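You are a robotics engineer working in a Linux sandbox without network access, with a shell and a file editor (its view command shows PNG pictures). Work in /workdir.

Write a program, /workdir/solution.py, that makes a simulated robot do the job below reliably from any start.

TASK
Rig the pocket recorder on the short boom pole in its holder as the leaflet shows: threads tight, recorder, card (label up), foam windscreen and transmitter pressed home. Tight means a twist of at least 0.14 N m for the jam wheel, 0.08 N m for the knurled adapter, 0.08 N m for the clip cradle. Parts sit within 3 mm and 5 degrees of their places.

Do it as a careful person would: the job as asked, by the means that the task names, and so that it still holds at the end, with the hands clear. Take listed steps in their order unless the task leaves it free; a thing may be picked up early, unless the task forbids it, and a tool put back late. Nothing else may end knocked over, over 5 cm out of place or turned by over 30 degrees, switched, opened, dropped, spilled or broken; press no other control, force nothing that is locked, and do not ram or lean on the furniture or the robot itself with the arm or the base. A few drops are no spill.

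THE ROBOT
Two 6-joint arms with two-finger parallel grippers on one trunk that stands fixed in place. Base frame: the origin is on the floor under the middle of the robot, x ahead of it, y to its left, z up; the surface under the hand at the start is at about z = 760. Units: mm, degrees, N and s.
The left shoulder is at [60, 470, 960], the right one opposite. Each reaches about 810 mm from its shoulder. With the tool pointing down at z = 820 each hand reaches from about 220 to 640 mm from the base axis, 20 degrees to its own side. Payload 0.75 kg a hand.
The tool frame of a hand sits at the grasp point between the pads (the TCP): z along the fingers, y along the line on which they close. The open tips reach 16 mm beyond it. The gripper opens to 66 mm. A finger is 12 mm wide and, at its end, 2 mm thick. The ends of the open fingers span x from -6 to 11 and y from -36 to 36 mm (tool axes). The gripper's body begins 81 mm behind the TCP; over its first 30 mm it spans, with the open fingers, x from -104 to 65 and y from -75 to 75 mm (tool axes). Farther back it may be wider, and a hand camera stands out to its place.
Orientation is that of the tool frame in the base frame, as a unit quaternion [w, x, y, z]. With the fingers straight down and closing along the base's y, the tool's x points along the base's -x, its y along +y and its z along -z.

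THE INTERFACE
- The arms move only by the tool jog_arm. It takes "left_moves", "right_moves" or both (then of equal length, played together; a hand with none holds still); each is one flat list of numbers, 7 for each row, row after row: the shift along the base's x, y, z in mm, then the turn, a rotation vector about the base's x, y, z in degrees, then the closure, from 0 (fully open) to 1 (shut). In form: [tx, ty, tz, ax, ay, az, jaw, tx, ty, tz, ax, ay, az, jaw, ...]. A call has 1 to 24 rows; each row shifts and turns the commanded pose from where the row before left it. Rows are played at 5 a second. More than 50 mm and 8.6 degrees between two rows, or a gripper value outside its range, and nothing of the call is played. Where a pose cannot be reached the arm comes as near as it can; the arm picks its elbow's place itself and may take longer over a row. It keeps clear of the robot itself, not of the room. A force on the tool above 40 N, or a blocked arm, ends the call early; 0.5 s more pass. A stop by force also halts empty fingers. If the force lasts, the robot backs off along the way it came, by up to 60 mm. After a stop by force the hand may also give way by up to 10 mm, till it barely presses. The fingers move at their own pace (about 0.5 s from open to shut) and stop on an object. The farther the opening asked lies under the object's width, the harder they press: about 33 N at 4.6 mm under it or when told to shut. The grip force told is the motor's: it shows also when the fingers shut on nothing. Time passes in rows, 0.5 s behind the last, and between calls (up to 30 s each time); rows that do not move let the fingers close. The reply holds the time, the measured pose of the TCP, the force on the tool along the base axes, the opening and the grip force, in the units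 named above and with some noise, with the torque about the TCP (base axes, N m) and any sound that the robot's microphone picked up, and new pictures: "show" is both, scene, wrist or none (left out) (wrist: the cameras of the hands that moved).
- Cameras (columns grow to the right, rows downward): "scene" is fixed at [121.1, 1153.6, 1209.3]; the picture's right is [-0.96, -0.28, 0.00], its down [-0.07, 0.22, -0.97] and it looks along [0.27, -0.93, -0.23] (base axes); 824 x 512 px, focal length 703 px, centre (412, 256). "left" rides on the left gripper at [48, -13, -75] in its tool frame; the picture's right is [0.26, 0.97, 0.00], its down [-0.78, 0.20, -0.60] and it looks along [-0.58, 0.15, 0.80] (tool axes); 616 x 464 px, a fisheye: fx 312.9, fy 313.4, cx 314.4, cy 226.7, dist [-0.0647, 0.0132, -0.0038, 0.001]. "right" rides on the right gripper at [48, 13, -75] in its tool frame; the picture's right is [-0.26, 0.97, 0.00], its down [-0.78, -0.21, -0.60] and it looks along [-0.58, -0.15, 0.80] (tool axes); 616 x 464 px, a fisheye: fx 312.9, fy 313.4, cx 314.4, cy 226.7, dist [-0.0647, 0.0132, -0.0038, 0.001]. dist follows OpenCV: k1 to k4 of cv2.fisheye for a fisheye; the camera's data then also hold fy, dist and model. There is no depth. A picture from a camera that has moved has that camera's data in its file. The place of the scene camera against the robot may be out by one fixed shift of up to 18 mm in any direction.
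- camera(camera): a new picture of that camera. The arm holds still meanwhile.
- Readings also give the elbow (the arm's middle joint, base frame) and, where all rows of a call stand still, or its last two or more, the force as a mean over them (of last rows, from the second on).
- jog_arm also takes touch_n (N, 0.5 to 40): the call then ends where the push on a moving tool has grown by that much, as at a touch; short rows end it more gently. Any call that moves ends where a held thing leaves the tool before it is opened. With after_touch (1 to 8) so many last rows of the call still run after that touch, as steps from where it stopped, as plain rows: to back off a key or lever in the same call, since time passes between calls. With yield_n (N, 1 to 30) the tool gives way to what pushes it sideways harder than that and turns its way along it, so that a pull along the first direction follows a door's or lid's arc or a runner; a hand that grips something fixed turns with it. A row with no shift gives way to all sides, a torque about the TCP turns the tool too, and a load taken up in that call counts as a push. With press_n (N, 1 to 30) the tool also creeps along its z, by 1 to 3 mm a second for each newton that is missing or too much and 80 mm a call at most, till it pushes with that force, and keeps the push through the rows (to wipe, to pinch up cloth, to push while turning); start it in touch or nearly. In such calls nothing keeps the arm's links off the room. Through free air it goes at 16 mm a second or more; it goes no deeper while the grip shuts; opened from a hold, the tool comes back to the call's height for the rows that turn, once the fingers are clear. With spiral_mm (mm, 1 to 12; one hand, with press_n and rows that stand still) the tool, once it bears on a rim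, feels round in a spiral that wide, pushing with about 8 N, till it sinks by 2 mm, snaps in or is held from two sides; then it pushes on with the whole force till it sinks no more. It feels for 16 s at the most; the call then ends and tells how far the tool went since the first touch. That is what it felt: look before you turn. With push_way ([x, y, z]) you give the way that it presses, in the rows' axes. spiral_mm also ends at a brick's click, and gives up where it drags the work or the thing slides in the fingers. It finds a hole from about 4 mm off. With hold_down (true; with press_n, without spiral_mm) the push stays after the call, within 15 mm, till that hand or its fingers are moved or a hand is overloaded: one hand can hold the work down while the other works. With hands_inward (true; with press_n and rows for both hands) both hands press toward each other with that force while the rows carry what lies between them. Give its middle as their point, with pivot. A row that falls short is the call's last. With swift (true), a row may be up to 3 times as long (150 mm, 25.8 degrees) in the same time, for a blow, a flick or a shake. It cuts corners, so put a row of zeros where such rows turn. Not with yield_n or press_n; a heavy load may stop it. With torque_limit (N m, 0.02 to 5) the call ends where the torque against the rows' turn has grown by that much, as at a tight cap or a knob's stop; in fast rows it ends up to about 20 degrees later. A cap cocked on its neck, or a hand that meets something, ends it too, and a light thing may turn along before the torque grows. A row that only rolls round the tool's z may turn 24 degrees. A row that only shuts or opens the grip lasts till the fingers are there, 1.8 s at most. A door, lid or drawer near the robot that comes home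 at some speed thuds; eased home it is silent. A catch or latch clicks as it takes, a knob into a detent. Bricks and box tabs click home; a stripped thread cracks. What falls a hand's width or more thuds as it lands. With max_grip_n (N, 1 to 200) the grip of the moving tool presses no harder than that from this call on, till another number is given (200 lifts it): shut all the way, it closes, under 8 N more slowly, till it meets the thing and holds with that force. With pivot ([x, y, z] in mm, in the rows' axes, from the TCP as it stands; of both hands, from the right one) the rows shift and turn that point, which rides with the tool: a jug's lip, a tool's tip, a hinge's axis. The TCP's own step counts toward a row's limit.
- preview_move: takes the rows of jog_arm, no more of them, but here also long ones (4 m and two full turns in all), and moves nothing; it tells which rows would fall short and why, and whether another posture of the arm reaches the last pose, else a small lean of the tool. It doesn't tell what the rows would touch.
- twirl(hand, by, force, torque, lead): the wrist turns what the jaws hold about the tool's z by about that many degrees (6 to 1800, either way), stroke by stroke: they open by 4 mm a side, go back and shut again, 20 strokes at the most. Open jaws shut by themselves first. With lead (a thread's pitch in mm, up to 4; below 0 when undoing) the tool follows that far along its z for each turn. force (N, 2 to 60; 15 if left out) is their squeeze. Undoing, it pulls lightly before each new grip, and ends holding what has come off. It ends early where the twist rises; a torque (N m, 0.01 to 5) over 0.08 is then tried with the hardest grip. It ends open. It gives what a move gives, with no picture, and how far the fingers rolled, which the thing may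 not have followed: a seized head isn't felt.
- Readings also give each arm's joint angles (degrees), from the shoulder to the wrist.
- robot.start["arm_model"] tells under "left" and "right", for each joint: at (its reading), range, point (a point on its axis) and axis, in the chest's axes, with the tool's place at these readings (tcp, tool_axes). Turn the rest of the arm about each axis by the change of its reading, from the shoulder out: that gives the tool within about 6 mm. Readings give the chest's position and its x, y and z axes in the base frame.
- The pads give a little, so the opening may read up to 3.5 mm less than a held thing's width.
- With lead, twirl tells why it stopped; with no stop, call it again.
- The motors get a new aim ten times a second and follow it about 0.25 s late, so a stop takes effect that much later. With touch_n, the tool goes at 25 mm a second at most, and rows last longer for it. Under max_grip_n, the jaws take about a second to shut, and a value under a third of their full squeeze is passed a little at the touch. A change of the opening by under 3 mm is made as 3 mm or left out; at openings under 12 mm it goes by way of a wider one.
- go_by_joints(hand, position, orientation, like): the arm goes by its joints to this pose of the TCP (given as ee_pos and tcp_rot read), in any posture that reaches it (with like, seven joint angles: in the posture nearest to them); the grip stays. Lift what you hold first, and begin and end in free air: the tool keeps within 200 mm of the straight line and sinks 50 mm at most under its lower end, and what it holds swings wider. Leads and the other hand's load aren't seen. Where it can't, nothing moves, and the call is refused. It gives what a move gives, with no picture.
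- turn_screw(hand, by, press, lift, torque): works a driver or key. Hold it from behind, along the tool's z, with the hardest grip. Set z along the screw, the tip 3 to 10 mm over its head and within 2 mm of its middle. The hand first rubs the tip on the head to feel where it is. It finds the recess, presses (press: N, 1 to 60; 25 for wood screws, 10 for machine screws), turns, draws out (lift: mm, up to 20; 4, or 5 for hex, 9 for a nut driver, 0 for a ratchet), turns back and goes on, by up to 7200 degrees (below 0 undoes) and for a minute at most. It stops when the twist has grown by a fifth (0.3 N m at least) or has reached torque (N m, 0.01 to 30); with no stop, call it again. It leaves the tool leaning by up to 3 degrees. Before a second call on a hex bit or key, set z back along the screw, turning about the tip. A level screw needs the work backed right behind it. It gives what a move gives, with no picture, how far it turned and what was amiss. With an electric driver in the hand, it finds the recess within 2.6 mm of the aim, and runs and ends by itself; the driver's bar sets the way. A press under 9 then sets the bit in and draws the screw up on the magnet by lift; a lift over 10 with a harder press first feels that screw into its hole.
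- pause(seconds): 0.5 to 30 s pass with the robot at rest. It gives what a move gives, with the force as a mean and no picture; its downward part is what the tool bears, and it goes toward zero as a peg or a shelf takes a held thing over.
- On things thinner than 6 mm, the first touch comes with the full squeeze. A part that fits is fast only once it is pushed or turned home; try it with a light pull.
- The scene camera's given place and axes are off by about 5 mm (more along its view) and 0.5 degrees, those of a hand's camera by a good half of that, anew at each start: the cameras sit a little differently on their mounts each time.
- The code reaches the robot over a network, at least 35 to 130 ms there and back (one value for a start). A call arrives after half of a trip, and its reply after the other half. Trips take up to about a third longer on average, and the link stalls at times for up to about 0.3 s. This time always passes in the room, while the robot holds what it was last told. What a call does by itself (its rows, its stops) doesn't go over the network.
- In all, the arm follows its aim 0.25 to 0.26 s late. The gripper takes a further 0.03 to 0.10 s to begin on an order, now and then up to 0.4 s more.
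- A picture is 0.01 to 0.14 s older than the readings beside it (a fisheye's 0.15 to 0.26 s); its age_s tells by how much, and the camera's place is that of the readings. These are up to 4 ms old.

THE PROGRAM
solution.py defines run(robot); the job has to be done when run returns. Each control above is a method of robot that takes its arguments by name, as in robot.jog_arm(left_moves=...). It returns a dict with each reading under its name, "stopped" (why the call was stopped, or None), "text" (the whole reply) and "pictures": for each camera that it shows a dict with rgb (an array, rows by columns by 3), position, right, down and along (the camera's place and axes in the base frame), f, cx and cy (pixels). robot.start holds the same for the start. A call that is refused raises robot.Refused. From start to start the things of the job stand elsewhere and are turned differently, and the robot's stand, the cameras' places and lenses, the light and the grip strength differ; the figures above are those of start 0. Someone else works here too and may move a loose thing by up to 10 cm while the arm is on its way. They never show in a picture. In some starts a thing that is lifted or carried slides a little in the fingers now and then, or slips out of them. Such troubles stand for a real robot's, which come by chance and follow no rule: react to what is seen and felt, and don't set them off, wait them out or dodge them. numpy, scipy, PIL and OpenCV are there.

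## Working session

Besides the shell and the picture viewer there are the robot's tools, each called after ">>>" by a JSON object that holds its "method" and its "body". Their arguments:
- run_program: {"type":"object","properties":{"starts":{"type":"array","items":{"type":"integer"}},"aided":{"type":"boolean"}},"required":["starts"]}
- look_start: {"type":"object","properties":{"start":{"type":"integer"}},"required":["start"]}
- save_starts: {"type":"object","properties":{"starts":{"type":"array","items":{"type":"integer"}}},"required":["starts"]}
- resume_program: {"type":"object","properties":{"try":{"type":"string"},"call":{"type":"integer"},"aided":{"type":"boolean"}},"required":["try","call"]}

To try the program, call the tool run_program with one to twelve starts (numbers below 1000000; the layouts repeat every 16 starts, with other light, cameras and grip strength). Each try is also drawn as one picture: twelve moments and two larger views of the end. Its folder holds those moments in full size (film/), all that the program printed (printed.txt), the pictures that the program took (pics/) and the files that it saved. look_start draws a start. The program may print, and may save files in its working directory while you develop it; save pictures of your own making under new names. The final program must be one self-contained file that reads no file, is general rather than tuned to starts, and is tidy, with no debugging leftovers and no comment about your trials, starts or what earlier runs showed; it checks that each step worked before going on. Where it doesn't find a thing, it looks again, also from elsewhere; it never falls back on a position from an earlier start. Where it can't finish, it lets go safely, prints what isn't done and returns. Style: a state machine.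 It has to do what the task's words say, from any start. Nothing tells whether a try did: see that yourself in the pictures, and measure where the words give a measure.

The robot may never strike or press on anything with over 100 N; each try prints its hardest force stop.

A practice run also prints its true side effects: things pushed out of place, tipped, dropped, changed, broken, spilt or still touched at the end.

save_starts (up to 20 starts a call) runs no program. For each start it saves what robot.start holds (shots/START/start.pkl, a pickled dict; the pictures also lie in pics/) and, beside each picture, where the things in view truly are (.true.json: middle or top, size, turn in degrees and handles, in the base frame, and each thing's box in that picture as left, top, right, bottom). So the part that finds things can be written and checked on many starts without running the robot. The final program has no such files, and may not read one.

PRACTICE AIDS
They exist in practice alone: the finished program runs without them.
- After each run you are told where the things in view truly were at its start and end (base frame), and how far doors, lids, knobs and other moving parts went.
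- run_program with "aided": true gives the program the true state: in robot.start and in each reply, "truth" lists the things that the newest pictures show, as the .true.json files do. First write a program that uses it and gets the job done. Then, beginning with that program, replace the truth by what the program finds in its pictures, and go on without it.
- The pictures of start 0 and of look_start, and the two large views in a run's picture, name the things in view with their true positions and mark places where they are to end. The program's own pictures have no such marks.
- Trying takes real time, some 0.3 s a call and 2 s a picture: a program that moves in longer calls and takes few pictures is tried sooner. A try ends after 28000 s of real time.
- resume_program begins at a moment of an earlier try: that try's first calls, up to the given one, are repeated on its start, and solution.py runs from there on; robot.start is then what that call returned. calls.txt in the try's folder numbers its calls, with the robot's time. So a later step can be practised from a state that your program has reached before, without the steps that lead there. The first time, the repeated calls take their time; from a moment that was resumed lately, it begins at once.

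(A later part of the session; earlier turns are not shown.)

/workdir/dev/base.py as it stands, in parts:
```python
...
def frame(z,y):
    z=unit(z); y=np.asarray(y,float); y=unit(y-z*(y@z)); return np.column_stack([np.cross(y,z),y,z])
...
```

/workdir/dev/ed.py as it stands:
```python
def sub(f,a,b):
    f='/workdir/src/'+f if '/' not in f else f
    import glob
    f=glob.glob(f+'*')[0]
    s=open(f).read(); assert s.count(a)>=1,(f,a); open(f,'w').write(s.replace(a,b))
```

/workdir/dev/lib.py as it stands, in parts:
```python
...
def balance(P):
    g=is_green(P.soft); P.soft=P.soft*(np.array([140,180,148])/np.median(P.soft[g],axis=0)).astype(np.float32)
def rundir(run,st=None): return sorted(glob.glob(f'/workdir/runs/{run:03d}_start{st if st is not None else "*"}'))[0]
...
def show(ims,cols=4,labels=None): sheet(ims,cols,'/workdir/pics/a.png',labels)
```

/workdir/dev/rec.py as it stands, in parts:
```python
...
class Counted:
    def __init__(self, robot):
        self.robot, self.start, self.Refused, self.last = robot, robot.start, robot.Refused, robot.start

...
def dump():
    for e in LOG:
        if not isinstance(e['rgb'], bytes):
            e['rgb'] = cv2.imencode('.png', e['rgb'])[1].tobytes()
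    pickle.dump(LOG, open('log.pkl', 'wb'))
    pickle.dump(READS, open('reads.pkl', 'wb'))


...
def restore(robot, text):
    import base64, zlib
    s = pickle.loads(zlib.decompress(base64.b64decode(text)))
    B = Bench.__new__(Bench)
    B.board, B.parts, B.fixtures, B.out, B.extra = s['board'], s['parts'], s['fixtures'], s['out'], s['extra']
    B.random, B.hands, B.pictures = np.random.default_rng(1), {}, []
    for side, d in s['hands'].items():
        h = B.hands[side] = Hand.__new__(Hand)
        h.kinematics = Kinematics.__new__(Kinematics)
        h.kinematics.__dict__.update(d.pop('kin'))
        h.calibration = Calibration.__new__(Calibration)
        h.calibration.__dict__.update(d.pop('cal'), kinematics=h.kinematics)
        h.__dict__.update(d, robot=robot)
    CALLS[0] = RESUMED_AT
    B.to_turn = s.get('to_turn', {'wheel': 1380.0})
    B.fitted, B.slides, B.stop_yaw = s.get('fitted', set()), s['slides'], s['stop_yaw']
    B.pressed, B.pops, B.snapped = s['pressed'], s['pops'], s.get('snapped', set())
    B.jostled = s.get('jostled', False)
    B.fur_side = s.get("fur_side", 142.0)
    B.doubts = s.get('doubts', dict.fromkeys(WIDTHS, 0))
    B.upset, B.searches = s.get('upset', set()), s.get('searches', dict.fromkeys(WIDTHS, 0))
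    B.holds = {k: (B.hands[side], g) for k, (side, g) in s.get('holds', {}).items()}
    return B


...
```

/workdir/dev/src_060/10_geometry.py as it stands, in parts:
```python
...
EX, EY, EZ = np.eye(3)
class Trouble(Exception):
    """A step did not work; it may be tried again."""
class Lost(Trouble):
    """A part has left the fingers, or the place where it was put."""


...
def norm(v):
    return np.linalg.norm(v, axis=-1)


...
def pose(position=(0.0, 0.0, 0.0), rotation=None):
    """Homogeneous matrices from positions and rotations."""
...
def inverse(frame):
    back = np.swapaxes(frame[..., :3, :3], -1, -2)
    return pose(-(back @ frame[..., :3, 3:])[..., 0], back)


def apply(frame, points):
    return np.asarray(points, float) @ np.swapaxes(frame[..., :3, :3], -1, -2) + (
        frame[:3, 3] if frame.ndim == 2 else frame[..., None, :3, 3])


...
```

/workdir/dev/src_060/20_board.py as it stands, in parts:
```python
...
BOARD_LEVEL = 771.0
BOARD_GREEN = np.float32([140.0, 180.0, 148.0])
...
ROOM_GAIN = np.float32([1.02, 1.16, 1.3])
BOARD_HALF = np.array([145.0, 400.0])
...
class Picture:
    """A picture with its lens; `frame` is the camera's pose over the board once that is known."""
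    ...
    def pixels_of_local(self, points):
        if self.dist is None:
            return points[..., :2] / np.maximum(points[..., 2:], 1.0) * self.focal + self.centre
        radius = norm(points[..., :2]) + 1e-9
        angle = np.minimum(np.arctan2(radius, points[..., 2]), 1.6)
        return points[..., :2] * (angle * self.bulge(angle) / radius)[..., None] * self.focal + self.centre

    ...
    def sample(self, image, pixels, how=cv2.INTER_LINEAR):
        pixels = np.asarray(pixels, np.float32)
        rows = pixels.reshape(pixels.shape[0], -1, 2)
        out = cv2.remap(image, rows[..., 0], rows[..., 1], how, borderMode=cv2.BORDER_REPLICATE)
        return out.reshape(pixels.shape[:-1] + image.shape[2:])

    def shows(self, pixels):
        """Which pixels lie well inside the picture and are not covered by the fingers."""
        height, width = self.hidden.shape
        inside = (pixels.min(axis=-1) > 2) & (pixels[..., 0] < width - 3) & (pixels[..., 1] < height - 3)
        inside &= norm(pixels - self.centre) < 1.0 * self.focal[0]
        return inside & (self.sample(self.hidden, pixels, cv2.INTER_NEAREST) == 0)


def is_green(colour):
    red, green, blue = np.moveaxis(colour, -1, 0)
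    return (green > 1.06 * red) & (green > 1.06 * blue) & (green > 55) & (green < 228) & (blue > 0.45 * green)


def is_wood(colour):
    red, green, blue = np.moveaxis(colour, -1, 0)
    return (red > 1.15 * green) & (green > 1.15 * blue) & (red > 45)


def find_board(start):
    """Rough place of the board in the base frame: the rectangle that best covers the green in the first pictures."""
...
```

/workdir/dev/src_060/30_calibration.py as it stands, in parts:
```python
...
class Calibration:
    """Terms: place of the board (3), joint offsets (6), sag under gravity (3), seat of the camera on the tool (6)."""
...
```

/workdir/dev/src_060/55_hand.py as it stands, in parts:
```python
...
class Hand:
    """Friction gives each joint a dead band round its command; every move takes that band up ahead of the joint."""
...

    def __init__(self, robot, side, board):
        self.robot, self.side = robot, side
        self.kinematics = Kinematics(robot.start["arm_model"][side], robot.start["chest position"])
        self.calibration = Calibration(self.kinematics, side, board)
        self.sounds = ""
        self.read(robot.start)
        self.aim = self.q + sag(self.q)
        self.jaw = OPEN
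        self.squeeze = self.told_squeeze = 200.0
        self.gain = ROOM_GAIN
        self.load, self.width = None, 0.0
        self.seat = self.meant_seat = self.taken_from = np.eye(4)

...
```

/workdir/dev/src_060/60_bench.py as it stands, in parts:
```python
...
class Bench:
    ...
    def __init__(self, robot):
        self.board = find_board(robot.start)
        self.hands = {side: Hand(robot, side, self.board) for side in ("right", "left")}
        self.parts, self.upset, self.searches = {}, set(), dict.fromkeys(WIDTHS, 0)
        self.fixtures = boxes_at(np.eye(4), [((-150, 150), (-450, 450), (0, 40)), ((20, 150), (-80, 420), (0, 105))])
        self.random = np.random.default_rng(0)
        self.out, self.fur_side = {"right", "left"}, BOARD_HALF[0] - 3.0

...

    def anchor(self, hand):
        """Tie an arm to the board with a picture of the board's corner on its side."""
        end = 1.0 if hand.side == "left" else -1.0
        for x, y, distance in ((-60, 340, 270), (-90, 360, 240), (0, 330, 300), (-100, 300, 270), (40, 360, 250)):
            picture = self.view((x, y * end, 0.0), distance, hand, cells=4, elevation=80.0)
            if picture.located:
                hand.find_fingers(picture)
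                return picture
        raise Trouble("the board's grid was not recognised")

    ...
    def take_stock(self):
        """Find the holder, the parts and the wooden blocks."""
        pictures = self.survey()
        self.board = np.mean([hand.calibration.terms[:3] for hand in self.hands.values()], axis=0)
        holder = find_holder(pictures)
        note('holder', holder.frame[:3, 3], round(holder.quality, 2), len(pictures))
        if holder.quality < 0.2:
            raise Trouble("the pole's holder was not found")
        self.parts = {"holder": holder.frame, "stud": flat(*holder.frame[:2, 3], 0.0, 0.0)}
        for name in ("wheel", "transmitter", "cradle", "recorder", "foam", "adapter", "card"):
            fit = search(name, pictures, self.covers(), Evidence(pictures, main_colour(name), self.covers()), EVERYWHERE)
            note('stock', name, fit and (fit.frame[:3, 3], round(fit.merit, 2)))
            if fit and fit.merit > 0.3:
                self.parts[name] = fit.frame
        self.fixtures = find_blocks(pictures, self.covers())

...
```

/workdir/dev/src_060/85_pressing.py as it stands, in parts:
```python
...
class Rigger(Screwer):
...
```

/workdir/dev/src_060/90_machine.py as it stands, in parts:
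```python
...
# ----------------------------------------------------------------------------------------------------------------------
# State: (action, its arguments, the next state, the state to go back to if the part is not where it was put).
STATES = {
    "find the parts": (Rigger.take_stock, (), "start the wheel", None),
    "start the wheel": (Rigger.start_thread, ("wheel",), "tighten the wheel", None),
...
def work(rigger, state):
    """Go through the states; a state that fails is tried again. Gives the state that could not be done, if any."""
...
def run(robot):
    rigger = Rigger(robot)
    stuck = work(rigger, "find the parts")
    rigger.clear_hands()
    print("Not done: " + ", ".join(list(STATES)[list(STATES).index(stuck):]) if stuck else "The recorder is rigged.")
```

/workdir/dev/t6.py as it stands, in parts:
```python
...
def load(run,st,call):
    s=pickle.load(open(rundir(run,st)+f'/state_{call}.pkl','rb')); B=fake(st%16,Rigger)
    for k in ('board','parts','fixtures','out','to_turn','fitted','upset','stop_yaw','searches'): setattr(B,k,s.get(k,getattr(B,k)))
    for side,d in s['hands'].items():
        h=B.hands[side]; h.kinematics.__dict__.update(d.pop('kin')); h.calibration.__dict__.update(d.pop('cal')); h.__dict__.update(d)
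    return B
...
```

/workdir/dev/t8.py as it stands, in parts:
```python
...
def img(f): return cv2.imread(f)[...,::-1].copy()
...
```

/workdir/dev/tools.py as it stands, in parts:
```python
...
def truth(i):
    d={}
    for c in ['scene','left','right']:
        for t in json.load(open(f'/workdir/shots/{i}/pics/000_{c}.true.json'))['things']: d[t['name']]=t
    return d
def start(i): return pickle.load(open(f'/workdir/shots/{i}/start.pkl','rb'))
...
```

View /workdir/runs/060_start127/film.png

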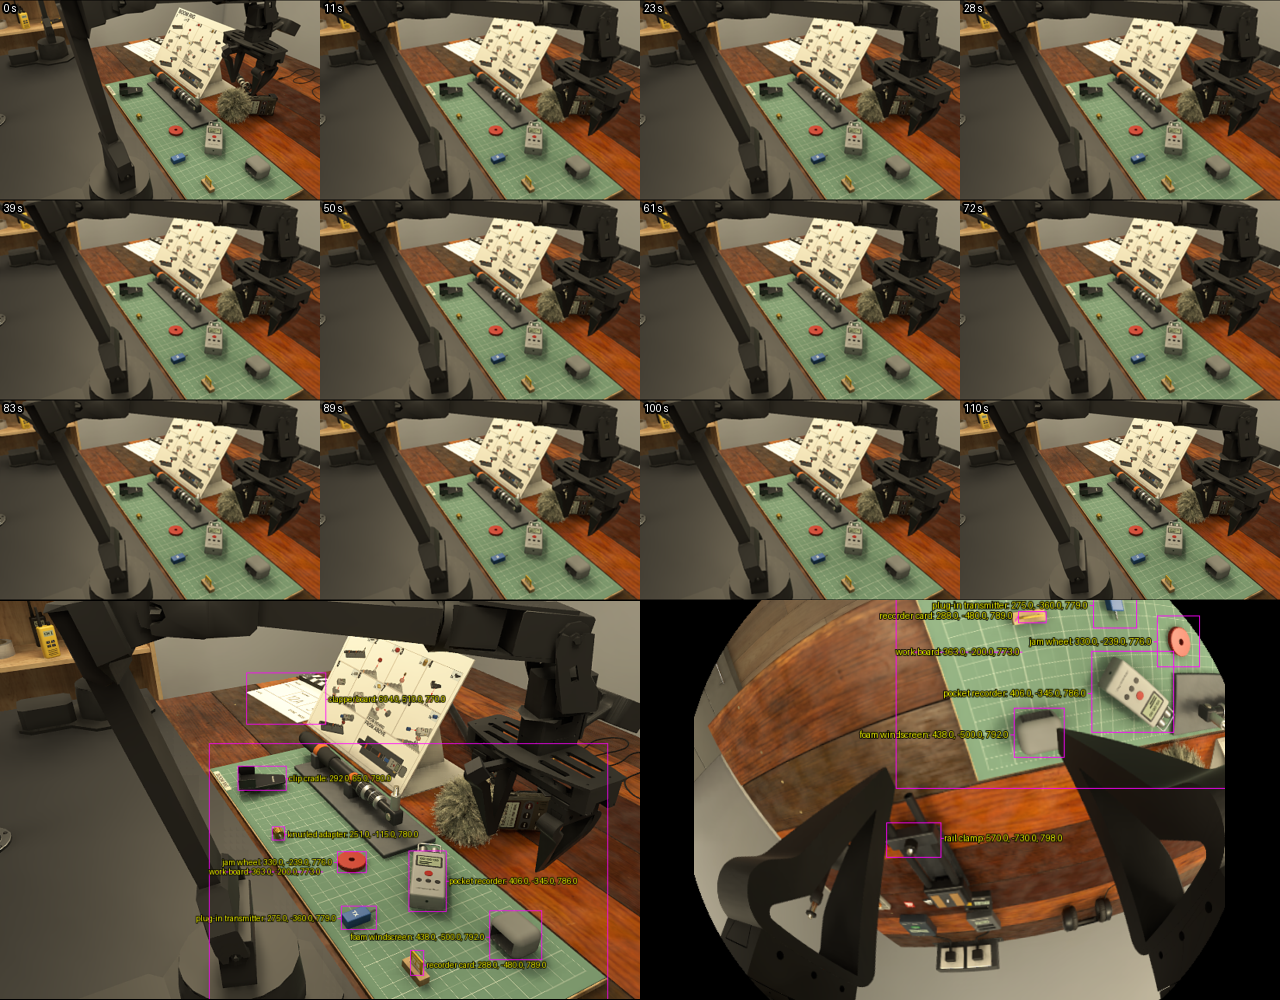

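```bash
cd /workdir; cat src/20_board.py; ls runs/060_start127/pics | head; cat dev/t8.py
```

```text
# ----------------------------------------------------------------------------------------------------------------------
# Pictures, and the board as a measuring target
# ----------------------------------------------------------------------------------------------------------------------
BOARD_LEVEL = 771.0
BOARD_GREEN = np.float32([140.0, 180.0, 148.0])
# Factors on red, green and blue that roughly make up for the warm light of the room.
ROOM_GAIN = np.float32([1.02, 1.16, 1.3])
BOARD_HALF = np.array([145.0, 400.0])
GRID_PITCH = np.array([19.814, 20.0])
GRID_LINES = [GRID_PITCH[0] * np.arange(-6.5, 7.0),
              GRID_PITCH[1] * np.arange(-19.0, 20.0) + np.resize([0.16, -0.31, 0.0, 0.31, -0.16], 39)]


class Picture:
    """A picture with its lens; `frame` is the camera's pose over the board once that is known."""

    def __init__(self, data):
        self.rgb = np.asarray(data["rgb"])
        self.soft = cv2.GaussianBlur(self.rgb.astype(np.float32), (0, 0), 0.8) + 2.0
        self.focal = np.array([data["f"], data.get("fy", data["f"])], float)
        self.centre = np.array([data["cx"], data["cy"]], float)
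        self.dist = np.array(data["dist"], float) if "dist" in data else None
        self.frame = np.eye(4)
        self.located = False
        self.hidden = np.zeros(self.rgb.shape[:2], np.uint8)

    def balance(self, gain, leeway):
        """Take out the camera's colour cast. Where enough has the board's hue under the factors known so far,
        they are renewed from it. Gives the factors."""
        for _ in range(2):
            ratios = np.log(self.soft * gain / BOARD_GREEN)
            board = (np.abs(ratios - ratios[..., 1:2]).max(axis=2) < leeway) & (self.soft[..., 1] > 55) & (self.hidden == 0)
            if board.sum() > 8000:
                gain = BOARD_GREEN / np.median(self.soft[board], axis=0)
        self.soft = self.soft * gain
        return gain

    def bulge(self, angle):
        square = angle * angle
        return 1 + square * (self.dist[0] + square * (self.dist[1] + square * (self.dist[2] + square * self.dist[3])))

    def pixels_of_local(self, points):
        if self.dist is None:
            return points[..., :2] / np.maximum(points[..., 2:], 1.0) * self.focal + self.centre
        radius = norm(points[..., :2]) + 1e-9
        angle = np.minimum(np.arctan2(radius, points[..., 2]), 1.6)
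        return points[..., :2] * (angle * self.bulge(angle) / radius)[..., None] * self.focal + self.centre

    def pixels(self, points):
        return self.pixels_of_local((np.asarray(points, float) - self.frame[:3, 3]) @ self.frame[:3, :3])

    def local_rays(self, pixels):
        offset = (np.asarray(pixels, float) - self.centre) / self.focal
        if self.dist is None:
            return unit(np.concatenate([offset, np.ones_like(offset[..., :1])], axis=-1))
        radius = norm(offset) + 1e-9
        angle = radius
        for _ in range(6):
            angle = radius / self.bulge(angle)
        return np.concatenate([offset * (np.sin(angle) / radius)[..., None], np.cos(angle)[..., None]], axis=-1)

    def rays(self, pixels):
        return self.local_rays(pixels) @ self.frame[:3, :3].T

    def sample(self, image, pixels, how=cv2.INTER_LINEAR):
        pixels = np.asarray(pixels, np.float32)
        rows = pixels.reshape(pixels.shape[0], -1, 2)
        out = cv2.remap(image, rows[..., 0], rows[..., 1], how, borderMode=cv2.BORDER_REPLICATE)
        return out.reshape(pixels.shape[:-1] + image.shape[2:])

    def shows(self, pixels):
        """Which pixels lie well inside the picture and are not covered by the fingers."""
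        height, width = self.hidden.shape
        inside = (pixels.min(axis=-1) > 2) & (pixels[..., 0] < width - 3) & (pixels[..., 1] < height - 3)
        inside &= norm(pixels - self.centre) < 1.0 * self.focal[0]
        return inside & (self.sample(self.hidden, pixels, cv2.INTER_NEAREST) == 0)


def is_green(colour):
    red, green, blue = np.moveaxis(colour, -1, 0)
    return (green > 1.06 * red) & (green > 1.06 * blue) & (green > 55) & (green < 228) & (blue > 0.45 * green)


def is_wood(colour):
    red, green, blue = np.moveaxis(colour, -1, 0)
    return (red > 1.15 * green) & (green > 1.15 * blue) & (red > 45)


def find_board(start):
    """Rough place of the board in the base frame: the rectangle that best covers the green in the first pictures."""
    cell, low = 10.0, np.array([0.0, -1000.0])
    votes = np.zeros((100, 200), np.float32)
    for data in start["pictures"].values():
        picture = Picture(data)
        picture.balance(ROOM_GAIN, 0.16)
        picture.frame = pose(np.array(data["position"]) - BOARD_LEVEL * EZ,
                             np.column_stack([data["right"], data["down"], data["along"]]))
        spots = np.stack(np.meshgrid(*(np.arange(n) + 0.5 for n in votes.shape), indexing="ij"), axis=-1) * cell + low
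        local = apply(inverse(picture.frame), np.c_[spots.reshape(-1, 2), np.zeros(votes.size)])
        pixels = picture.pixels_of_local(local)
        colour = picture.sample(picture.soft, pixels)
        good = picture.shows(pixels) & (local[:, 2] > 0) & (picture.frame[2, 3] > 0.3 * norm(local))
        votes += (good * (1.0 * is_green(colour) - 1.0 * is_wood(colour))).reshape(votes.shape)
    size = (2 * BOARD_HALF / cell).astype(int) | 1
    score = cv2.boxFilter(votes, -1, (int(size[1]), int(size[0])), normalize=False, borderType=cv2.BORDER_CONSTANT)
    best = np.argwhere(score >= score.max() - 2.0).mean(axis=0)
    return np.r_[(best + 0.5) * cell + low, BOARD_LEVEL]


def grid_points(picture):
    """Sub-pixel points on the bright lines of the green board, with the lines' directions."""
    board = cv2.morphologyEx(is_green(picture.soft).astype(np.uint8), cv2.MORPH_CLOSE, np.ones((7, 7), np.uint8))
    board = cv2.erode(board & (picture.hidden == 0), np.ones((9, 9), np.uint8))
    light = np.log(cv2.GaussianBlur(picture.soft.mean(axis=2), (0, 0), 1.0) + 6.0)
    dy, dx = np.gradient(light)
    dxy, dxx = np.gradient(dx)
    dyy = np.gradient(dy, axis=0)
    spread = np.hypot((dxx - dyy) / 2, dxy)
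    across, along = (dxx + dyy) / 2 - spread, (dxx + dyy) / 2 + spread
    rows, columns = np.nonzero((board > 0) & (across < -0.005) & (np.abs(along) < -0.35 * across))
    at = (rows, columns)
    angle = 0.5 * np.arctan2(2 * dxy[at], dxx[at] - dyy[at])
    normal = np.stack([-np.sin(angle), np.cos(angle)], axis=1)
    offset = -normal * ((dx[at] * normal[:, 0] + dy[at] * normal[:, 1]) / across[at])[:, None]
    keep = np.abs(offset).max(axis=1) <= 0.55
    points, ways = (np.stack([columns, rows], axis=1) + offset)[keep], np.exp(1j * angle[keep])
    if len(points) < 50:
        return points[:0], points[:0]
    near = cKDTree(points).query(points, 24)[1]
    offsets = (points[near] - points[:, None]) @ np.array([1.0, 1j])
    same = ((np.abs((offsets / ways[:, None]).imag) < 1.0 + 0.15 * np.abs(offsets)) & (np.abs(offsets) < 12.0)
            & (np.abs((ways[near] / ways[:, None]).real) > 0.9))
    offsets -= (same * offsets).sum(axis=1, keepdims=True) / same.sum(axis=1, keepdims=True)
    angle, keep = 0.5 * np.angle((same * offsets ** 2).sum(axis=1)), same.sum(axis=1) >= 5
    return points[keep], np.stack([np.cos(angle), np.sin(angle)], axis=1)[keep]


class GridFit:
    """The pose of a camera from the grid in its picture, starting from a rough guess."""

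    def __init__(self, picture, guess):
        self.picture, self.guess = picture, guess
        self.points, directions = grid_points(picture)
        self.rays = picture.local_rays(self.points)
        self.planes = unit(np.cross(self.rays, picture.local_rays(self.points + 0.5 * directions)))
        self.frame = guess.copy()
        self.axis = np.zeros(len(self.points), int)
        self.usable = np.zeros(len(self.points), bool)
        self.information = np.zeros((6, 6))
        self.support = 0

    def orient(self, rough):
        """Turn the camera until the lines run along the board's axes."""
        rotation = self.frame[:3, :3]
        for scale in (0.15, 0.1, 0.07, 0.05, 0.04, 0.03, 0.03) if rough else (0.05,):
            planes = self.planes @ rotation.T
            along = (np.abs(planes[:, 1]) < np.abs(planes[:, 0])).astype(int)
            error = planes[np.arange(len(planes)), along]
            self.axis, self.usable = 1 - along, np.abs(error) < 0.15
            if rough:
                slope = np.cross(planes, np.eye(3)[along])
                weighted = slope / (1 + (error[:, None] / scale) ** 2) ** 2
                step = np.linalg.solve(weighted.T @ slope + 0.5 * np.eye(3), -weighted.T @ error)
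                rotation = cv2.Rodrigues(step)[0] @ rotation
        self.frame = pose(self.frame[:3, 3], rotation)

    def place(self, span):
        """Height from the size of the cells; position from their phase, in the cell nearest to the guess."""
        rays = self.rays @ self.frame[:3, :3].T
        steep = self.usable & (rays[:, 2] < -0.4)
        heights = self.frame[2, 3] + np.arange(-span, span, 0.25)
        waves = [np.exp(2j * np.pi * np.outer(heights, (rays[:, a] / -rays[:, 2])[steep & (self.axis == a)][::3])
                        / GRID_PITCH[a]).sum(axis=1) for a in (0, 1)]
        best = np.argmax(np.abs(waves[0]) + np.abs(waves[1]))
        self.frame[2, 3] = heights[best]
        for a in (0, 1):
            position = GRID_LINES[a][7] - np.angle(waves[a][best]) / (2 * np.pi) * GRID_PITCH[a]
            self.frame[a, 3] = position + GRID_PITCH[a] * round((self.frame[a, 3] - position) / GRID_PITCH[a])

    def choose_cell(self, cells):
        """Shift by whole cells until the green ends where the board does."""
        rows, columns = np.mgrid[4:self.picture.rgb.shape[0]:4, 4:self.picture.rgb.shape[1]:4]
        pixels = np.stack([columns.ravel(), rows.ravel()], axis=1).astype(float)
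        rays = self.picture.local_rays(pixels) @ self.frame[:3, :3].T
        keep = self.picture.shows(pixels) & (rays[:, 2] < -0.35)
        colour = self.picture.soft[rows.ravel(), columns.ravel()][keep]
        spots = (self.frame[:3, 3] - rays * (self.frame[2, 3] / rays[:, 2:]))[keep, :2]
        green, wood = spots[is_green(colour)], spots[is_wood(colour)]
        scores = []
        shifts = [np.array([i, j]) * GRID_PITCH for i in range(-cells, cells + 1) for j in range(-cells, cells + 1)]
        for shift in shifts:
            beyond = (np.abs(green + shift) > BOARD_HALF + 3).any(axis=1).sum()
            within = (np.abs(wood + shift) < BOARD_HALF - 3).all(axis=1).sum()
            scores.append(beyond + within)
        order = np.argsort(scores)
        self.frame[:2, 3] += shifts[order[0]]
        return scores[order[1]] - scores[order[0]]

    def polish(self, scales, trust):
        """Least squares on the distance of each point to its line; `trust` holds the guess's spread in mm and degrees."""
        count = np.arange(len(self.rays))
        prior = np.diag(np.repeat(1.0 / np.array(trust) ** 2, 3))
        for scale in scales:
            position, rotation = self.frame[:3, 3], self.frame[:3, :3]
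            rays = self.rays @ rotation.T
            spots = position - rays * (position[2] / np.minimum(rays[:, 2:], -1e-3))
            good = self.usable & (rays[:, 2] < -0.2) & (np.abs(spots[:, :2]) < BOARD_HALF - 11).all(axis=1)
            line = np.zeros(len(rays))
            for a in (0, 1):
                mine = self.axis == a
                line[mine] = GRID_LINES[a][np.abs(spots[mine, a, None] - GRID_LINES[a]).argmin(axis=1)]
            normal = np.eye(3)[self.axis] * position[2]
            normal[:, 2] = line - position[self.axis]
            length = norm(normal)
            normal /= length[:, None]
            slope = np.zeros((len(rays), 6))
            slope[count, self.axis] = -rays[:, 2] / length
            slope[:, 2] = rays[count, self.axis] / length
            slope[:, 3:] = np.radians(np.cross(rays, normal))
            slope *= self.picture.focal[0]
            error = (normal * rays).sum(axis=1) * self.picture.focal[0]
            weight = 0.3 * good / (1 + (error / scale) ** 2) ** 2
            self.information = (slope * weight[:, None]).T @ slope
            pull = (slope * weight[:, None]).T @ error
            away = np.r_[position - self.guess[:3, 3], turn_of(rotation @ self.guess[:3, :3].T)]
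            step = np.linalg.solve(self.information + prior, -pull - prior @ away)
            self.frame = pose(position + step[:3], turn(step[3:]) @ rotation)
            near = good & (np.abs(error) < 0.8)
            counts = [int((near & (self.axis == a)).sum()) for a in (0, 1)]
            shares = [counts[a] / max(1, (good & (self.axis == a)).sum()) for a in (0, 1)]
            self.support = min(counts) if min(shares) > 0.6 else 0
        return self.support

    def solve(self, cells=0):
        """True if the grid fixed the pose. With `cells`, the guess may be out by so many cells."""
        if len(self.points) < 150:
            return False
        if not cells:
            self.orient(False)
            if self.polish((4, 3, 2, 1.2, 0.8, 0.6, 0.6), (3.0, 1.0)) >= 60:
                return True
            self.frame = self.guess.copy()
        self.orient(True)
        self.place(25.0 if cells else 10.0)
        if cells:
            if self.choose_cell(cells) < 50:
                return False
            self.guess = self.frame.copy()
        return self.polish((3, 2, 1.2, 0.8, 0.6, 0.6), (10.0, 5.0)) >= 150
000_left.json
000_left.png
000_right.json
000_right.png
000_scene.json
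000_scene.png
014_left.json
014_left.png
027_left.json
027_left.png
from lib import *
def raw(run,st):
    d=rundir(run,st)+'/pics/'
    out=[]
    for f in sorted(glob.glob(d+'*.png'),key=lambda f:(int(os.path.basename(f).split('_')[0]),f)):
        out.append((os.path.basename(f)[:-4],f))
    return out
def img(f): return cv2.imread(f)[...,::-1].copy()
if __name__=='__main__':
    R=raw(59,207); print([n for n,f in R][:40],len(R))
    sel=[x for x in R if 'scene' not in x[0]][:12]
    show([cv2.resize(img(f),(462,348)) for n,f in sel],4,[n for n,f in sel])
    st={'pictures':{k:dict(json.load(open(rundir(59,207)+'/pics/000_%s.json'%k)),rgb=img(rundir(59,207)+'/pics/000_%s.png'%k)) for k in ('scene','left','right')}}
    print(find_board(st))
```

```bash
cd /workdir/dev; sed -n 60,100p lib.py; cat > t42.py <<'E'
from t8 import *
d=rundir(60,127)+'/pics/000_'
ims=[]
for k in ('scene','left','right'):
    data=dict(json.load(open(d+k+'.json')),rgb=img(d+k+'.png'))
    P=Picture(data); g=P.balance(ROOM_GAIN,0.16); print(k,g,data['position'],data['along'])
    v=np.clip(P.soft,0,255).astype(np.uint8)
    m=v.copy(); m[is_green(P.soft)]=(0,255,0); m[is_wood(P.soft)]=(255,0,0)
    ims+= [cv2.resize(x,(462,320)) for x in (P.rgb,v,m)]
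show(ims,3)
E
python t42.py
```

```text
    put('wheel',EZ,0,0); put('adapter',EY,T['adapter'][1]-90,2); put('cradle',TAIL_DOWN if T['cradle'][2]>10 else EZ,T['cradle'][1]+90,1)
    put('recorder',EZ,T['recorder'][1]+90,1); put('card',EZ,180,1); put('foam',EY,0,2); put('transmitter',EY,180,2)
    return out
def fake(st,cls=None):
    B=(cls or Handler)(FakeRobot(st)); T=truth(st); b=np.array(T['work board']['centre'],float); b[2]=771; B.board=b
    for h in B.hands.values(): h.calibration.terms[:3]=b
    B.parts=true_frames(st); B.fixtures=boxes_at(np.eye(4),[((-112,-100),(266,298),(0,16)),((-83,-67),(-300,-260),(0,14))])
    return B
def held(run,st,name):
    L=logpics(run,st); return [(i,P,L[i+1].e['seat'] if i+1<len(L) else P.e['seat']) for i,P in enumerate(L) if P.e['load']==name]
def show(ims,cols=4,labels=None): sheet(ims,cols,'/workdir/pics/a.png',labels)
scene [1.57 1.95 1.89] [-40.0, -878.1, 1341.9] [0.384, 0.7595, -0.5251]
left [1.02 1.16 1.3 ] [347.5, 457.7, 1108.0] [0.5622, 0.1491, -0.8134]
right [0.82 0.88 0.96] [329.1, -447.9, 1127.8] [0.5617, -0.1535, -0.813]
```

View /workdir/pics/a.png

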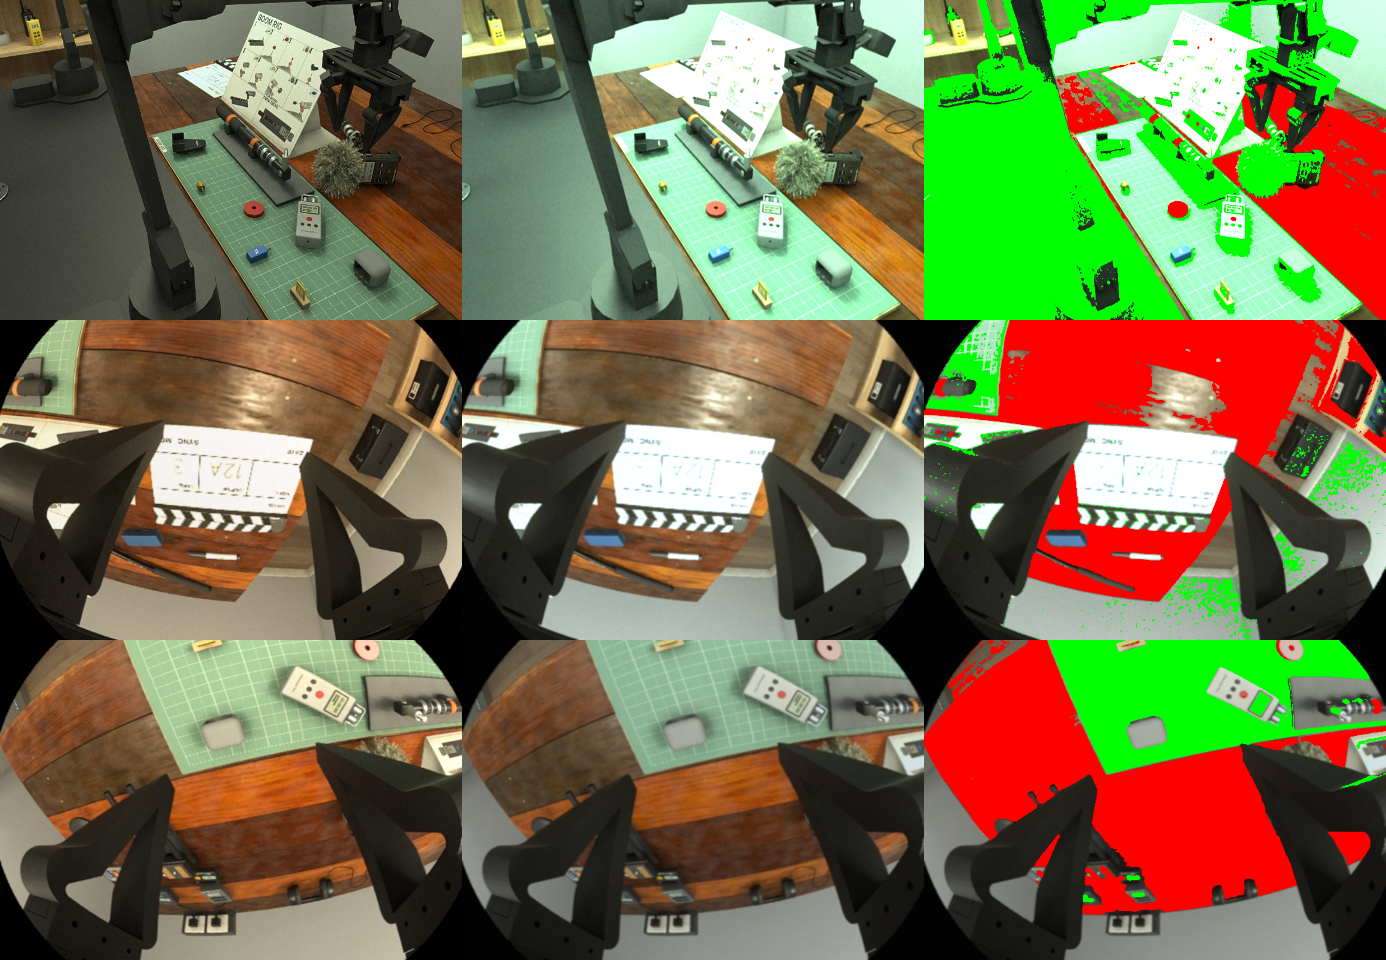

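```bash
cd /workdir/dev; cat ../src/30_calibration.py | head -60; cat tools.py | head -40; cat > t43.py <<'E'
from t8 import *
seen={}
for d in sorted(glob.glob('/workdir/runs/*_start*')):
    st=int(d.split('start')[1])
    if os.path.exists(d+'/pics/000_scene.json') and os.path.exists(d+'/pics/000_left.json') and not 'resum' in d:
        c=open(d+'/calls.txt').readline()
        seen.setdefault(st,d+'/pics/000_')
print(len(seen))
out={}
for st,d in sorted(seen.items()):
    out[st]={k:dict(json.load(open(d+k+'.json')),rgb=img(d+k+'.png')) for k in ('scene','left','right')}
pickle.dump(out,open('starts.pkl','wb'))
E
python t43.py; ls -la starts.pkl
```

```text
# ----------------------------------------------------------------------------------------------------------------------
# Calibration: from joint readings to the true places of tool and camera
# ----------------------------------------------------------------------------------------------------------------------
def nominal_mount(side):
    mirror = 1.0 if side == "right" else -1.0
    along = unit([-0.58, -0.153 * mirror, 0.80])
    right = unit([-0.255 * mirror, 0.967, 0.0])
    right = unit(right - along * (right @ along))
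    return pose((48.4, 12.7 * mirror, -75.0), np.column_stack([right, np.cross(along, right), along]))


def small_steps(first, second):
    """Shift and small turn from one frame to another in the outer axes, for arrays of frames."""
    change = second[..., :3, :3] @ np.swapaxes(first[..., :3, :3], -1, -2)
    skew = np.stack([change[..., 2, 1] - change[..., 1, 2], change[..., 0, 2] - change[..., 2, 0],
                     change[..., 1, 0] - change[..., 0, 1]], axis=-1)
    return np.concatenate([second[..., :3, 3] - first[..., :3, 3], np.degrees(skew / 2)], axis=-1)


def gravity_levers(q):
    """How far upper arm, forearm and hand reach out level, as shares of their lengths."""
    upper, fore, roll, pitch = np.radians([q[..., 1] + 11.0, q[..., 1] + q[..., 2], q[..., 3], q[..., 4]])
    hand = np.sin(fore) * np.cos(roll) * np.cos(pitch) + np.cos(fore) * np.sin(pitch)
    return np.sin(upper), np.sin(fore), hand


class Calibration:
    """Terms: place of the board (3), joint offsets (6), sag under gravity (3), seat of the camera on the tool (6)."""
    SPREAD = np.array([30.0, 30.0, 10.0] + [2.0] * 6 + [0.3] * 3 + [4.0] * 3 + [0.5] * 3)
    SCATTER = np.array([0.4] * 3 + [0.08] * 3)

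    def __init__(self, kinematics, side, board):
        self.kinematics, self.nominal = kinematics, nominal_mount(side)
        self.expected = np.r_[board, np.zeros(15)]
        self.terms = self.expected.copy()
        self.sightings, self.seats = [], []
        self.mount = self.nominal
        self.latest = None

    def bend(self, q, terms):
        upper, fore, hand = gravity_levers(q)
        none = np.zeros_like(upper)
        return terms[3:9] + np.stack([none, terms[9] * (upper + 0.6 * fore), terms[10] * fore, none,
                                      terms[11] * hand, none], axis=-1)

    def modelled(self, q, terms):
        return pose(-terms[:3]) @ self.kinematics.forward(q + self.bend(q, terms))

    def remainder(self, q):
        """What the model missed in the latest picture, fading with the change of posture."""
        if self.latest is None:
            return np.eye(4)
        then, place, step = self.latest
        step = step * math.exp(-(norm(q - then) / 25.0) ** 2)
        return pose(place + step[:3], turn(step[3:])) @ pose(-place)

    def tool(self, q):
        return self.remainder(q) @ self.modelled(q, self.terms)

    def joints(self, frames):
from base import *
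import json,pickle,glob,os
def load(png):
    d=json.load(open(png[:-4]+'.json')); d['rgb']=cv2.imread(png)[:,:,::-1].copy(); return Cam(d)
def ortho(c,x0,x1,y0,y1,z,res):
    xs=np.arange(x1,x0,-res); ys=np.arange(y1,y0,-res)
    X,Y=np.meshgrid(xs,ys,indexing='ij'); P=np.stack([X,Y,np.full_like(X,z)],-1)
    uv=c.proj(P).astype(np.float32)
    return cv2.remap(c.rgb,uv[...,0],uv[...,1],cv2.INTER_CUBIC)
def save(n,im): cv2.imwrite(n,im[:,:,::-1] if im.ndim==3 else im)
def truth(i):
    d={}
    for c in ['scene','left','right']:
        for t in json.load(open(f'/workdir/shots/{i}/pics/000_{c}.true.json'))['things']: d[t['name']]=t
    return d
def start(i): return pickle.load(open(f'/workdir/shots/{i}/start.pkl','rb'))
def shots(run):
    L=pickle.load(open(glob.glob(f'/workdir/runs/{run}*/log.pkl')[0],'rb'))
    out=[]
    for e in L:
        if 'tag' in e:
            c=Cam(e['r']['pictures'][e['side']]); c.e=e; c.tag=e['tag']; out.append(c)
    return out
def sheet(ims,cols,name,labels=None):
    ims=[im.copy() for im in ims]
    if labels:
        for im,l in zip(ims,labels): cv2.putText(im,str(l),(4,16),0,0.5,(255,255,0),1,cv2.LINE_AA)
    while len(ims)%cols: ims.append(np.zeros_like(ims[0]))
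    save(name,np.vstack([np.hstack(ims[i:i+cols]) for i in range(0,len(ims),cols)]))
def crop(c,w=130,h=110,z=2,cx=314,cy=227,rot=True,gamma=1):
    im=c.rgb[cy-h:cy+h,cx-w:cx+w]
    if gamma!=1: im=(255*(im/255.)**gamma).astype(np.uint8)
    im=cv2.resize(im,None,fx=z,fy=z,interpolation=cv2.INTER_CUBIC)
    return cv2.rotate(im,cv2.ROTATE_180) if rot else im
def zoom(c,u0,v0,w,h,z,gamma=1.0,step=10):
    im=c.rgb if hasattr(c,'rgb') else c
    M=np.array([[1/z,0,u0],[0,1/z,v0]]); im=cv2.warpAffine(im,M,(int(w*z),int(h*z)),flags=cv2.INTER_CUBIC|cv2.WARP_INVERSE_MAP)
    if gamma!=1: im=(255*(im/255.)**gamma).astype(np.uint8)
    if step:
        for u in range((int(u0)//step+1)*step,int(u0+w),step):
104
-rw-r--r-- 1 agent agent 310084673 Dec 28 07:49 starts.pkl
```

```bash
cd /workdir/dev; cat > t44.py <<'E'
from t8 import *
S=pickle.load(open('starts.pkl','rb'))
cell,low=10.0,np.array([0.,-1000.])
spots=np.stack(np.meshgrid(np.arange(100)+.5,np.arange(200)+.5,indexing='ij'),-1)*cell+low
maps={}
for st,pics_ in S.items():
    b=np.array(truth(st%16)['work board']['centre'][:2]); m={}
    for k,data in pics_.items():
        P=Picture(data); P.frame=pose(np.array(data["position"]) - BOARD_LEVEL * EZ,np.column_stack([data["right"], data["down"], data["along"]]))
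        local=apply(inverse(P.frame),np.c_[spots.reshape(-1,2),np.zeros(20000)]); px=P.pixels_of_local(local)
        col=P.sample(P.soft,px); good=P.shows(px)&(local[:,2]>0)&(P.frame[2,3]>0.3*norm(local))
        m[k]=(col.reshape(100,200,3),good.reshape(100,200))
    maps[st]=(b,m)
pickle.dump((spots,maps),open('maps.pkl','wb'))
rows=[]
for st,(b,m) in maps.items():
    ins=(np.abs(spots-b)<BOARD_HALF-30).all(-1); floor=(spots[...,0]<b[0]-220)
    for k,(col,good) in m.items():
        L=np.log(col); g=L[...,1]-(L[...,0]+L[...,2])/2; w=L[...,0]-L[...,2]
        a=ins&good&(col[...,1]>55); f=floor&good&(col[...,1]>40)&(w<0.6)
        if a.sum()>150: rows.append((k=='scene',st,np.median(g[a]),np.median(w[a]),np.median(col[a][:,1]),np.median(g[f]) if f.sum()>100 else np.nan,np.median(w[f]) if f.sum()>100 else np.nan,np.median(col[f][:,1]) if f.sum()>100 else np.nan))
R=np.array(rows,float)
for s in (1,0):
    print(s,(R[:,0]==s).sum()); print(np.nanpercentile(R[R[:,0]==s][:,2:],[0,2,10,50,90,98,100],axis=0))
print(np.array([v[0] for k,v in maps.items() if k<16]))
E
python t44.py
```

```text
1 104
[[  0.18   0.02  89.51   0.01   0.11  42.6 ]
 [  0.19   0.05  96.36   0.02   0.14  46.72]
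 [  0.2    0.13 107.67   0.02   0.22  51.14]
 [  0.23   0.19 124.9    0.05   0.29  61.81]
 [  0.25   0.24 141.88   0.06   0.34  73.36]
 [  0.25   0.27 151.85   0.07   0.38  80.43]
 [  0.26   0.31 162.49   0.09   0.42  87.57]]
0 201
[[  0.17  -0.01 120.83   0.02   0.08  62.36]
 [  0.19   0.04 126.3    0.02   0.16  63.1 ]
 [  0.2    0.1  135.69   0.04   0.23  65.87]
 [  0.22   0.17 156.52   0.05   0.3   83.01]
 [  0.24   0.24 181.86   0.06   0.46 100.83]
 [  0.25   0.28 196.     0.07   0.54 114.13]
 [  0.26   0.3  224.29   0.07   0.55 127.82]]
[[ 463. -100.]
 [ 413.    0.]
 [ 363.  -50.]
 [ 413.    0.]
 [ 363. -200.]
 [ 363. -200.]]
```

```bash
cd /workdir/dev; cat ed.py; cat > e.py <<'E'
from ed import sub
sub('20','''    def balance(self, gain, leeway):
        """Take out the camera's colour cast. Where enough has the board's hue under the factors known so far,
        they are renewed from it. Gives the factors."""
        for _ in range(2):
            ratios = np.log(self.soft * gain / BOARD_GREEN)
            board = (np.abs(ratios - ratios[..., 1:2]).max(axis=2) < leeway) & (self.soft[..., 1] > 55) & (self.hidden == 0)
            if board.sum() > 8000:
''','''    def balance(self, gain, leeway):
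        """Take out the camera's colour cast. Where enough has the board's hue under the factors known so far
        (as green, and as warm within the leeway), they are renewed from it. Gives the factors."""
        for _ in range(2):
            red, green, blue = np.moveaxis(np.log(self.soft * gain / BOARD_GREEN), -1, 0)
            board = (np.abs(green - (red + blue) / 2) < 0.06) & (np.abs(red - blue) < leeway)
            board &= (self.soft[..., 1] > 55) & (self.hidden == 0)
            if board.sum() > 8000:
''')
sub('20','''def find_board(start):
    """Rough place of the board in the base frame: the rectangle that best covers the green in the first pictures."""''','''def find_board(shots):
    """Rough place of the board in the base frame: the rectangle that best covers the green in the cameras' pictures."""''')
sub('20','''    for data in start["pictures"].values():
        picture = Picture(data)
        picture.balance(ROOM_GAIN, 0.16)''','''    for data in shots:
        picture = Picture(data)
        picture.balance(ROOM_GAIN, 0.25)''')
sub('55','picture.balance(self.gain, 0.16 if cells else 0.07)','picture.balance(self.gain, 0.25 if cells else 0.11)')
E
python e.py; cat > t45.py <<'E'
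from t8 import *
S=pickle.load(open('starts.pkl','rb'))
rng=np.random.default_rng(0)
for mode in ('plain','cast'):
    E=[];SC=[]
    for st,p in S.items():
        b=np.array(truth(st%16)['work board']['centre'][:2])
        shots=list(p.values())
        if mode=='cast': shots=[dict(d,rgb=np.clip(d['rgb']*np.exp(rng.normal(0,0.025,3)+rng.normal(0,0.1)),0,255).astype(np.uint8)) for d in shots]
        e=find_board(shots)[:2]-b; E.append(e)
        if np.abs(e).max()>30: print(mode,st,e)
    print(mode,np.percentile(np.abs(E),[50,90,99,100],axis=0).T)
E
python t45.py
```

```text
def sub(f,a,b):
    f='/workdir/src/'+f if '/' not in f else f
    import glob
    f=glob.glob(f+'*')[0]
    s=open(f).read(); assert s.count(a)>=1,(f,a); open(f,'w').write(s.replace(a,b))
plain 11 [-38.  -5.]
plain 120 [  2. -35.]
plain [[ 8. 18. 28. 38.]
 [ 5. 25. 25. 35.]]
cast 11 [-38.  -5.]
cast 120 [  2. -35.]
cast [[ 8. 18. 28. 38.]
 [ 5. 25. 25. 35.]]
```

```bash
cd /workdir/dev; grep -l -e "solve(4)" -e "cells" t*.py; ls -lt t*.py | head -8; cat t38.py; sed -n 60,99p ../src/30_calibration.py
```

```text
t9.py
-rw-r--r-- 1 agent agent  558 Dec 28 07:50 t45.py
-rw-r--r-- 1 agent agent 1540 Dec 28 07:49 t44.py
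-rw-r--r-- 1 agent agent  514 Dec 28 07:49 t43.py
-rw-r--r-- 1 agent agent  435 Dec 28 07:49 t42.py
-rw-r--r-- 1 agent agent  757 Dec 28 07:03 t9.py
-rw-r--r-- 1 agent agent  686 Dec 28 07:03 t8.py
-rw-r--r-- 1 agent agent  804 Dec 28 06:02 t7.py
-rw-r--r-- 1 agent agent 1168 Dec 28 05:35 t23.py
from t37 import *
res=[]
for d in D:
    if abs(d['tilt']-90)>5: continue
    Ps=[P_(e) for e in d['es']]
    fits=[Fit(Ps,SHAPES['adapter'],G,lying_spread(G,3.0,15.0),(10,7,5,3,2,2)) for G in [resting('adapter',EY,d['c'][:2],y) for y in range(0,360,30)]]
    good=max(fits,key=lambda f:f.quality-0.1*norm(apply(f.frame,middle_of('adapter'))[:2]-d['c'][:2]))
    G=flipped('adapter',good.frame,EY)
    bad=max((Fit(Ps,SHAPES['adapter'],g,lying_spread(g,6.0,15.0),(14,10,7,5,3,2,2)) for g in [shifted(G,s*G[:3,2]) for s in (-3,0,3)]),key=lambda f:f.quality)
    row=[]
    for sp,re in ((loose(0.5,1.0),(3,2,2)),(loose(1.0,3.0),(5,3,2,2))):
      for F in (good.frame,bad.frame):
        f=[Fit(Ps,SHAPES['adapter'],g,sp,re) for g in (F,flipped('adapter',F,EY))]
        if f[0].frame[:3,2]@good.frame[:3,2]<0: f=f[::-1]
        row+=[f[0].quality-f[1].quality,((f[0].quality-.35)*f[0].count-(f[1].quality-.35)*f[1].count)/150]
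    res.append(row)
res=np.array(res); print(np.sort(res,axis=0)[:6]); print(res.mean(0))
    def joints(self, frames):
        """The readings at which the tool truly has these frames (without the remainder)."""
        q = self.kinematics.backward(shifted(frames, self.terms[:3]))
        return q - self.bend(q, self.terms)

    def add_sighting(self, q, camera, information):
        spread = np.linalg.inv(information + 1e-3 * np.eye(6))
        self.sightings.append((q, camera, np.linalg.cholesky(np.linalg.inv(spread + np.diag(self.SCATTER ** 2))).T))
        self.refit()
        modelled = self.modelled(q, self.terms) @ self.mount
        missed = small_steps(modelled, camera)
        share = np.diag(self.SCATTER ** 2) @ np.linalg.inv(spread + np.diag(self.SCATTER ** 2))
        self.latest = q, modelled[:3, 3], share @ missed

    def add_seat(self, mount, information):
        spread = np.linalg.inv(information + 1e-3 * np.eye(6)) + np.diag((self.SCATTER * [1, 1, 1, 3, 3, 3]) ** 2)
        self.seats.append((mount, np.linalg.cholesky(np.linalg.inv(spread)).T))
        self.refit()

    def seated(self, terms):
        return pose(self.nominal[:3, 3] + terms[12:15], turn(terms[15:]) @ self.nominal[:3, :3])

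    def misfits(self, terms):
        mount = self.seated(terms)
        rows = [white @ small_steps(seen, mount) for seen, white in self.seats]
        if self.sightings:
            q, seen, white = (np.array(column) for column in zip(*self.sightings))
            rows += list((white @ small_steps(seen, self.modelled(q, terms) @ mount)[..., None])[..., 0])
        return np.array(rows)

    def refit(self):
        for _ in range(3):
            error, slope = jacobian(self.misfits, self.terms)
            weight = 1.0 / (1.0 + (norm(error) / 6.0) ** 2) if len(self.sightings) > 3 else np.ones(len(error))
            weighted = (slope * weight[:, None, None]).reshape(-1, len(self.terms))
            prior = 1.0 / self.SPREAD ** 2
            self.terms = self.terms - np.linalg.solve(
                weighted.T @ slope.reshape(weighted.shape) + np.diag(prior),
                weighted.T @ error.ravel() + prior * (self.terms - self.expected))
        self.mount = self.seated(self.terms)
```

```bash
cd /workdir/dev; cat t9.py; cat > e.py <<'E'
from ed import sub
sub('55','''    def __init__(self, robot, side, board):''','''    def __init__(self, robot, side):''')
sub('55','''        self.calibration = Calibration(self.kinematics, side, board)
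''','''        self.calibration = Calibration(self.kinematics, side, np.zeros(3))
''')
sub('60','''        self.board = find_board(robot.start)
        self.hands = {side: Hand(robot, side, self.board) for side in ("right", "left")}
''','''        self.robot, self.board, self.shots = robot, np.zeros(3), []
        self.hands = {side: Hand(robot, side) for side in ("right", "left")}
''')
sub('60','''    def anchor(self, hand):''','''    def place_board(self):
        """Find the board roughly, in pictures of all cameras from wherever they have stood when this was called."""
        self.shots += [self.robot.camera(camera=camera)["pictures"][camera] for camera in ("scene", *self.hands)]
        self.board = find_board(self.shots)
        for side, hand in self.hands.items():
            hand.calibration, hand.gain = Calibration(hand.kinematics, side, self.board), ROOM_GAIN

    def anchor(self, hand):''')
sub('60','''        raise Trouble("the board's grid was not recognised")''','''        raise Lost("the board's grid was not recognised")''')
sub('60','''            raise Trouble("the pole's holder was not found")''','''            raise Lost("the pole's holder was not found")''')
sub('10','''    """A part has left the fingers, or the place where it was put."""''','''    """A thing has left the fingers, or is not where it was put or taken to be."""''')
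sub('90','''    "find the parts": (Rigger.take_stock, (), "start the wheel", None),''','''    "find the board": (Rigger.place_board, (), "find the parts", None),
    "find the parts": (Rigger.take_stock, (), "start the wheel", "find the board"),''')
sub('90','work(rigger, "find the parts")','work(rigger, "find the board")')
sub('90','''the state to go back to if the part is not where it was put).''','''the state to go back to if a thing is not where it should be).''')
sub('/workdir/dev/rec.py','''    B.random, B.hands, B.pictures = ''','''    B.robot, B.shots = robot, []
    B.random, B.hands, B.pictures = ''')
E
python e.py; grep -n "Hand(\|find_board" *.py | grep -v "^final_\|^t[0-9]\|^e[0-9]" | head
```

```text
from t8 import *
def load_pic(f,board):
    d=dict(json.load(open(f[:-4]+'.json')),rgb=img(f)); P=Picture(d)
    P.frame=told(d); P.frame[:3,3]-=board
    return P,d
if __name__=='__main__':
    R=raw(59,207); board=np.array([355,-210,771.])
    ims=[]
    for n,f in R[3:24]:
        P,d=load_pic(f,board)
        g=is_green(P.soft)
        G=GridFit(P,P.frame); ok=G.solve(4)
        G2=GridFit(P,P.frame); G2.orient(True); G2.place(25.); m=G2.choose_cell(4)
        print(n,g.sum(),np.median(P.soft[g],axis=0),len(G.points),ok,G.support,m,small_steps(P.frame,G.frame))
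        im=P.rgb.copy(); im[g]=im[g]//2+np.array([0,0,127],np.uint8)
        for p in G.points.round().astype(int): im[p[1],p[0]]=(255,0,255)
        ims.append(im)
    show(ims[:6],3)
e.py:6:sub('60','''        self.board = find_board(robot.start)
e.py:7:        self.hands = {side: Hand(robot, side, self.board) for side in ("right", "left")}
e.py:9:        self.hands = {side: Hand(robot, side) for side in ("right", "left")}
e.py:14:        self.board = find_board(self.shots)
w3.py:2:# find_board over all starts
w3.py:9:    new=find_board(S)
w3.py:11:    old=find_board(S); Picture.balance=keep
```

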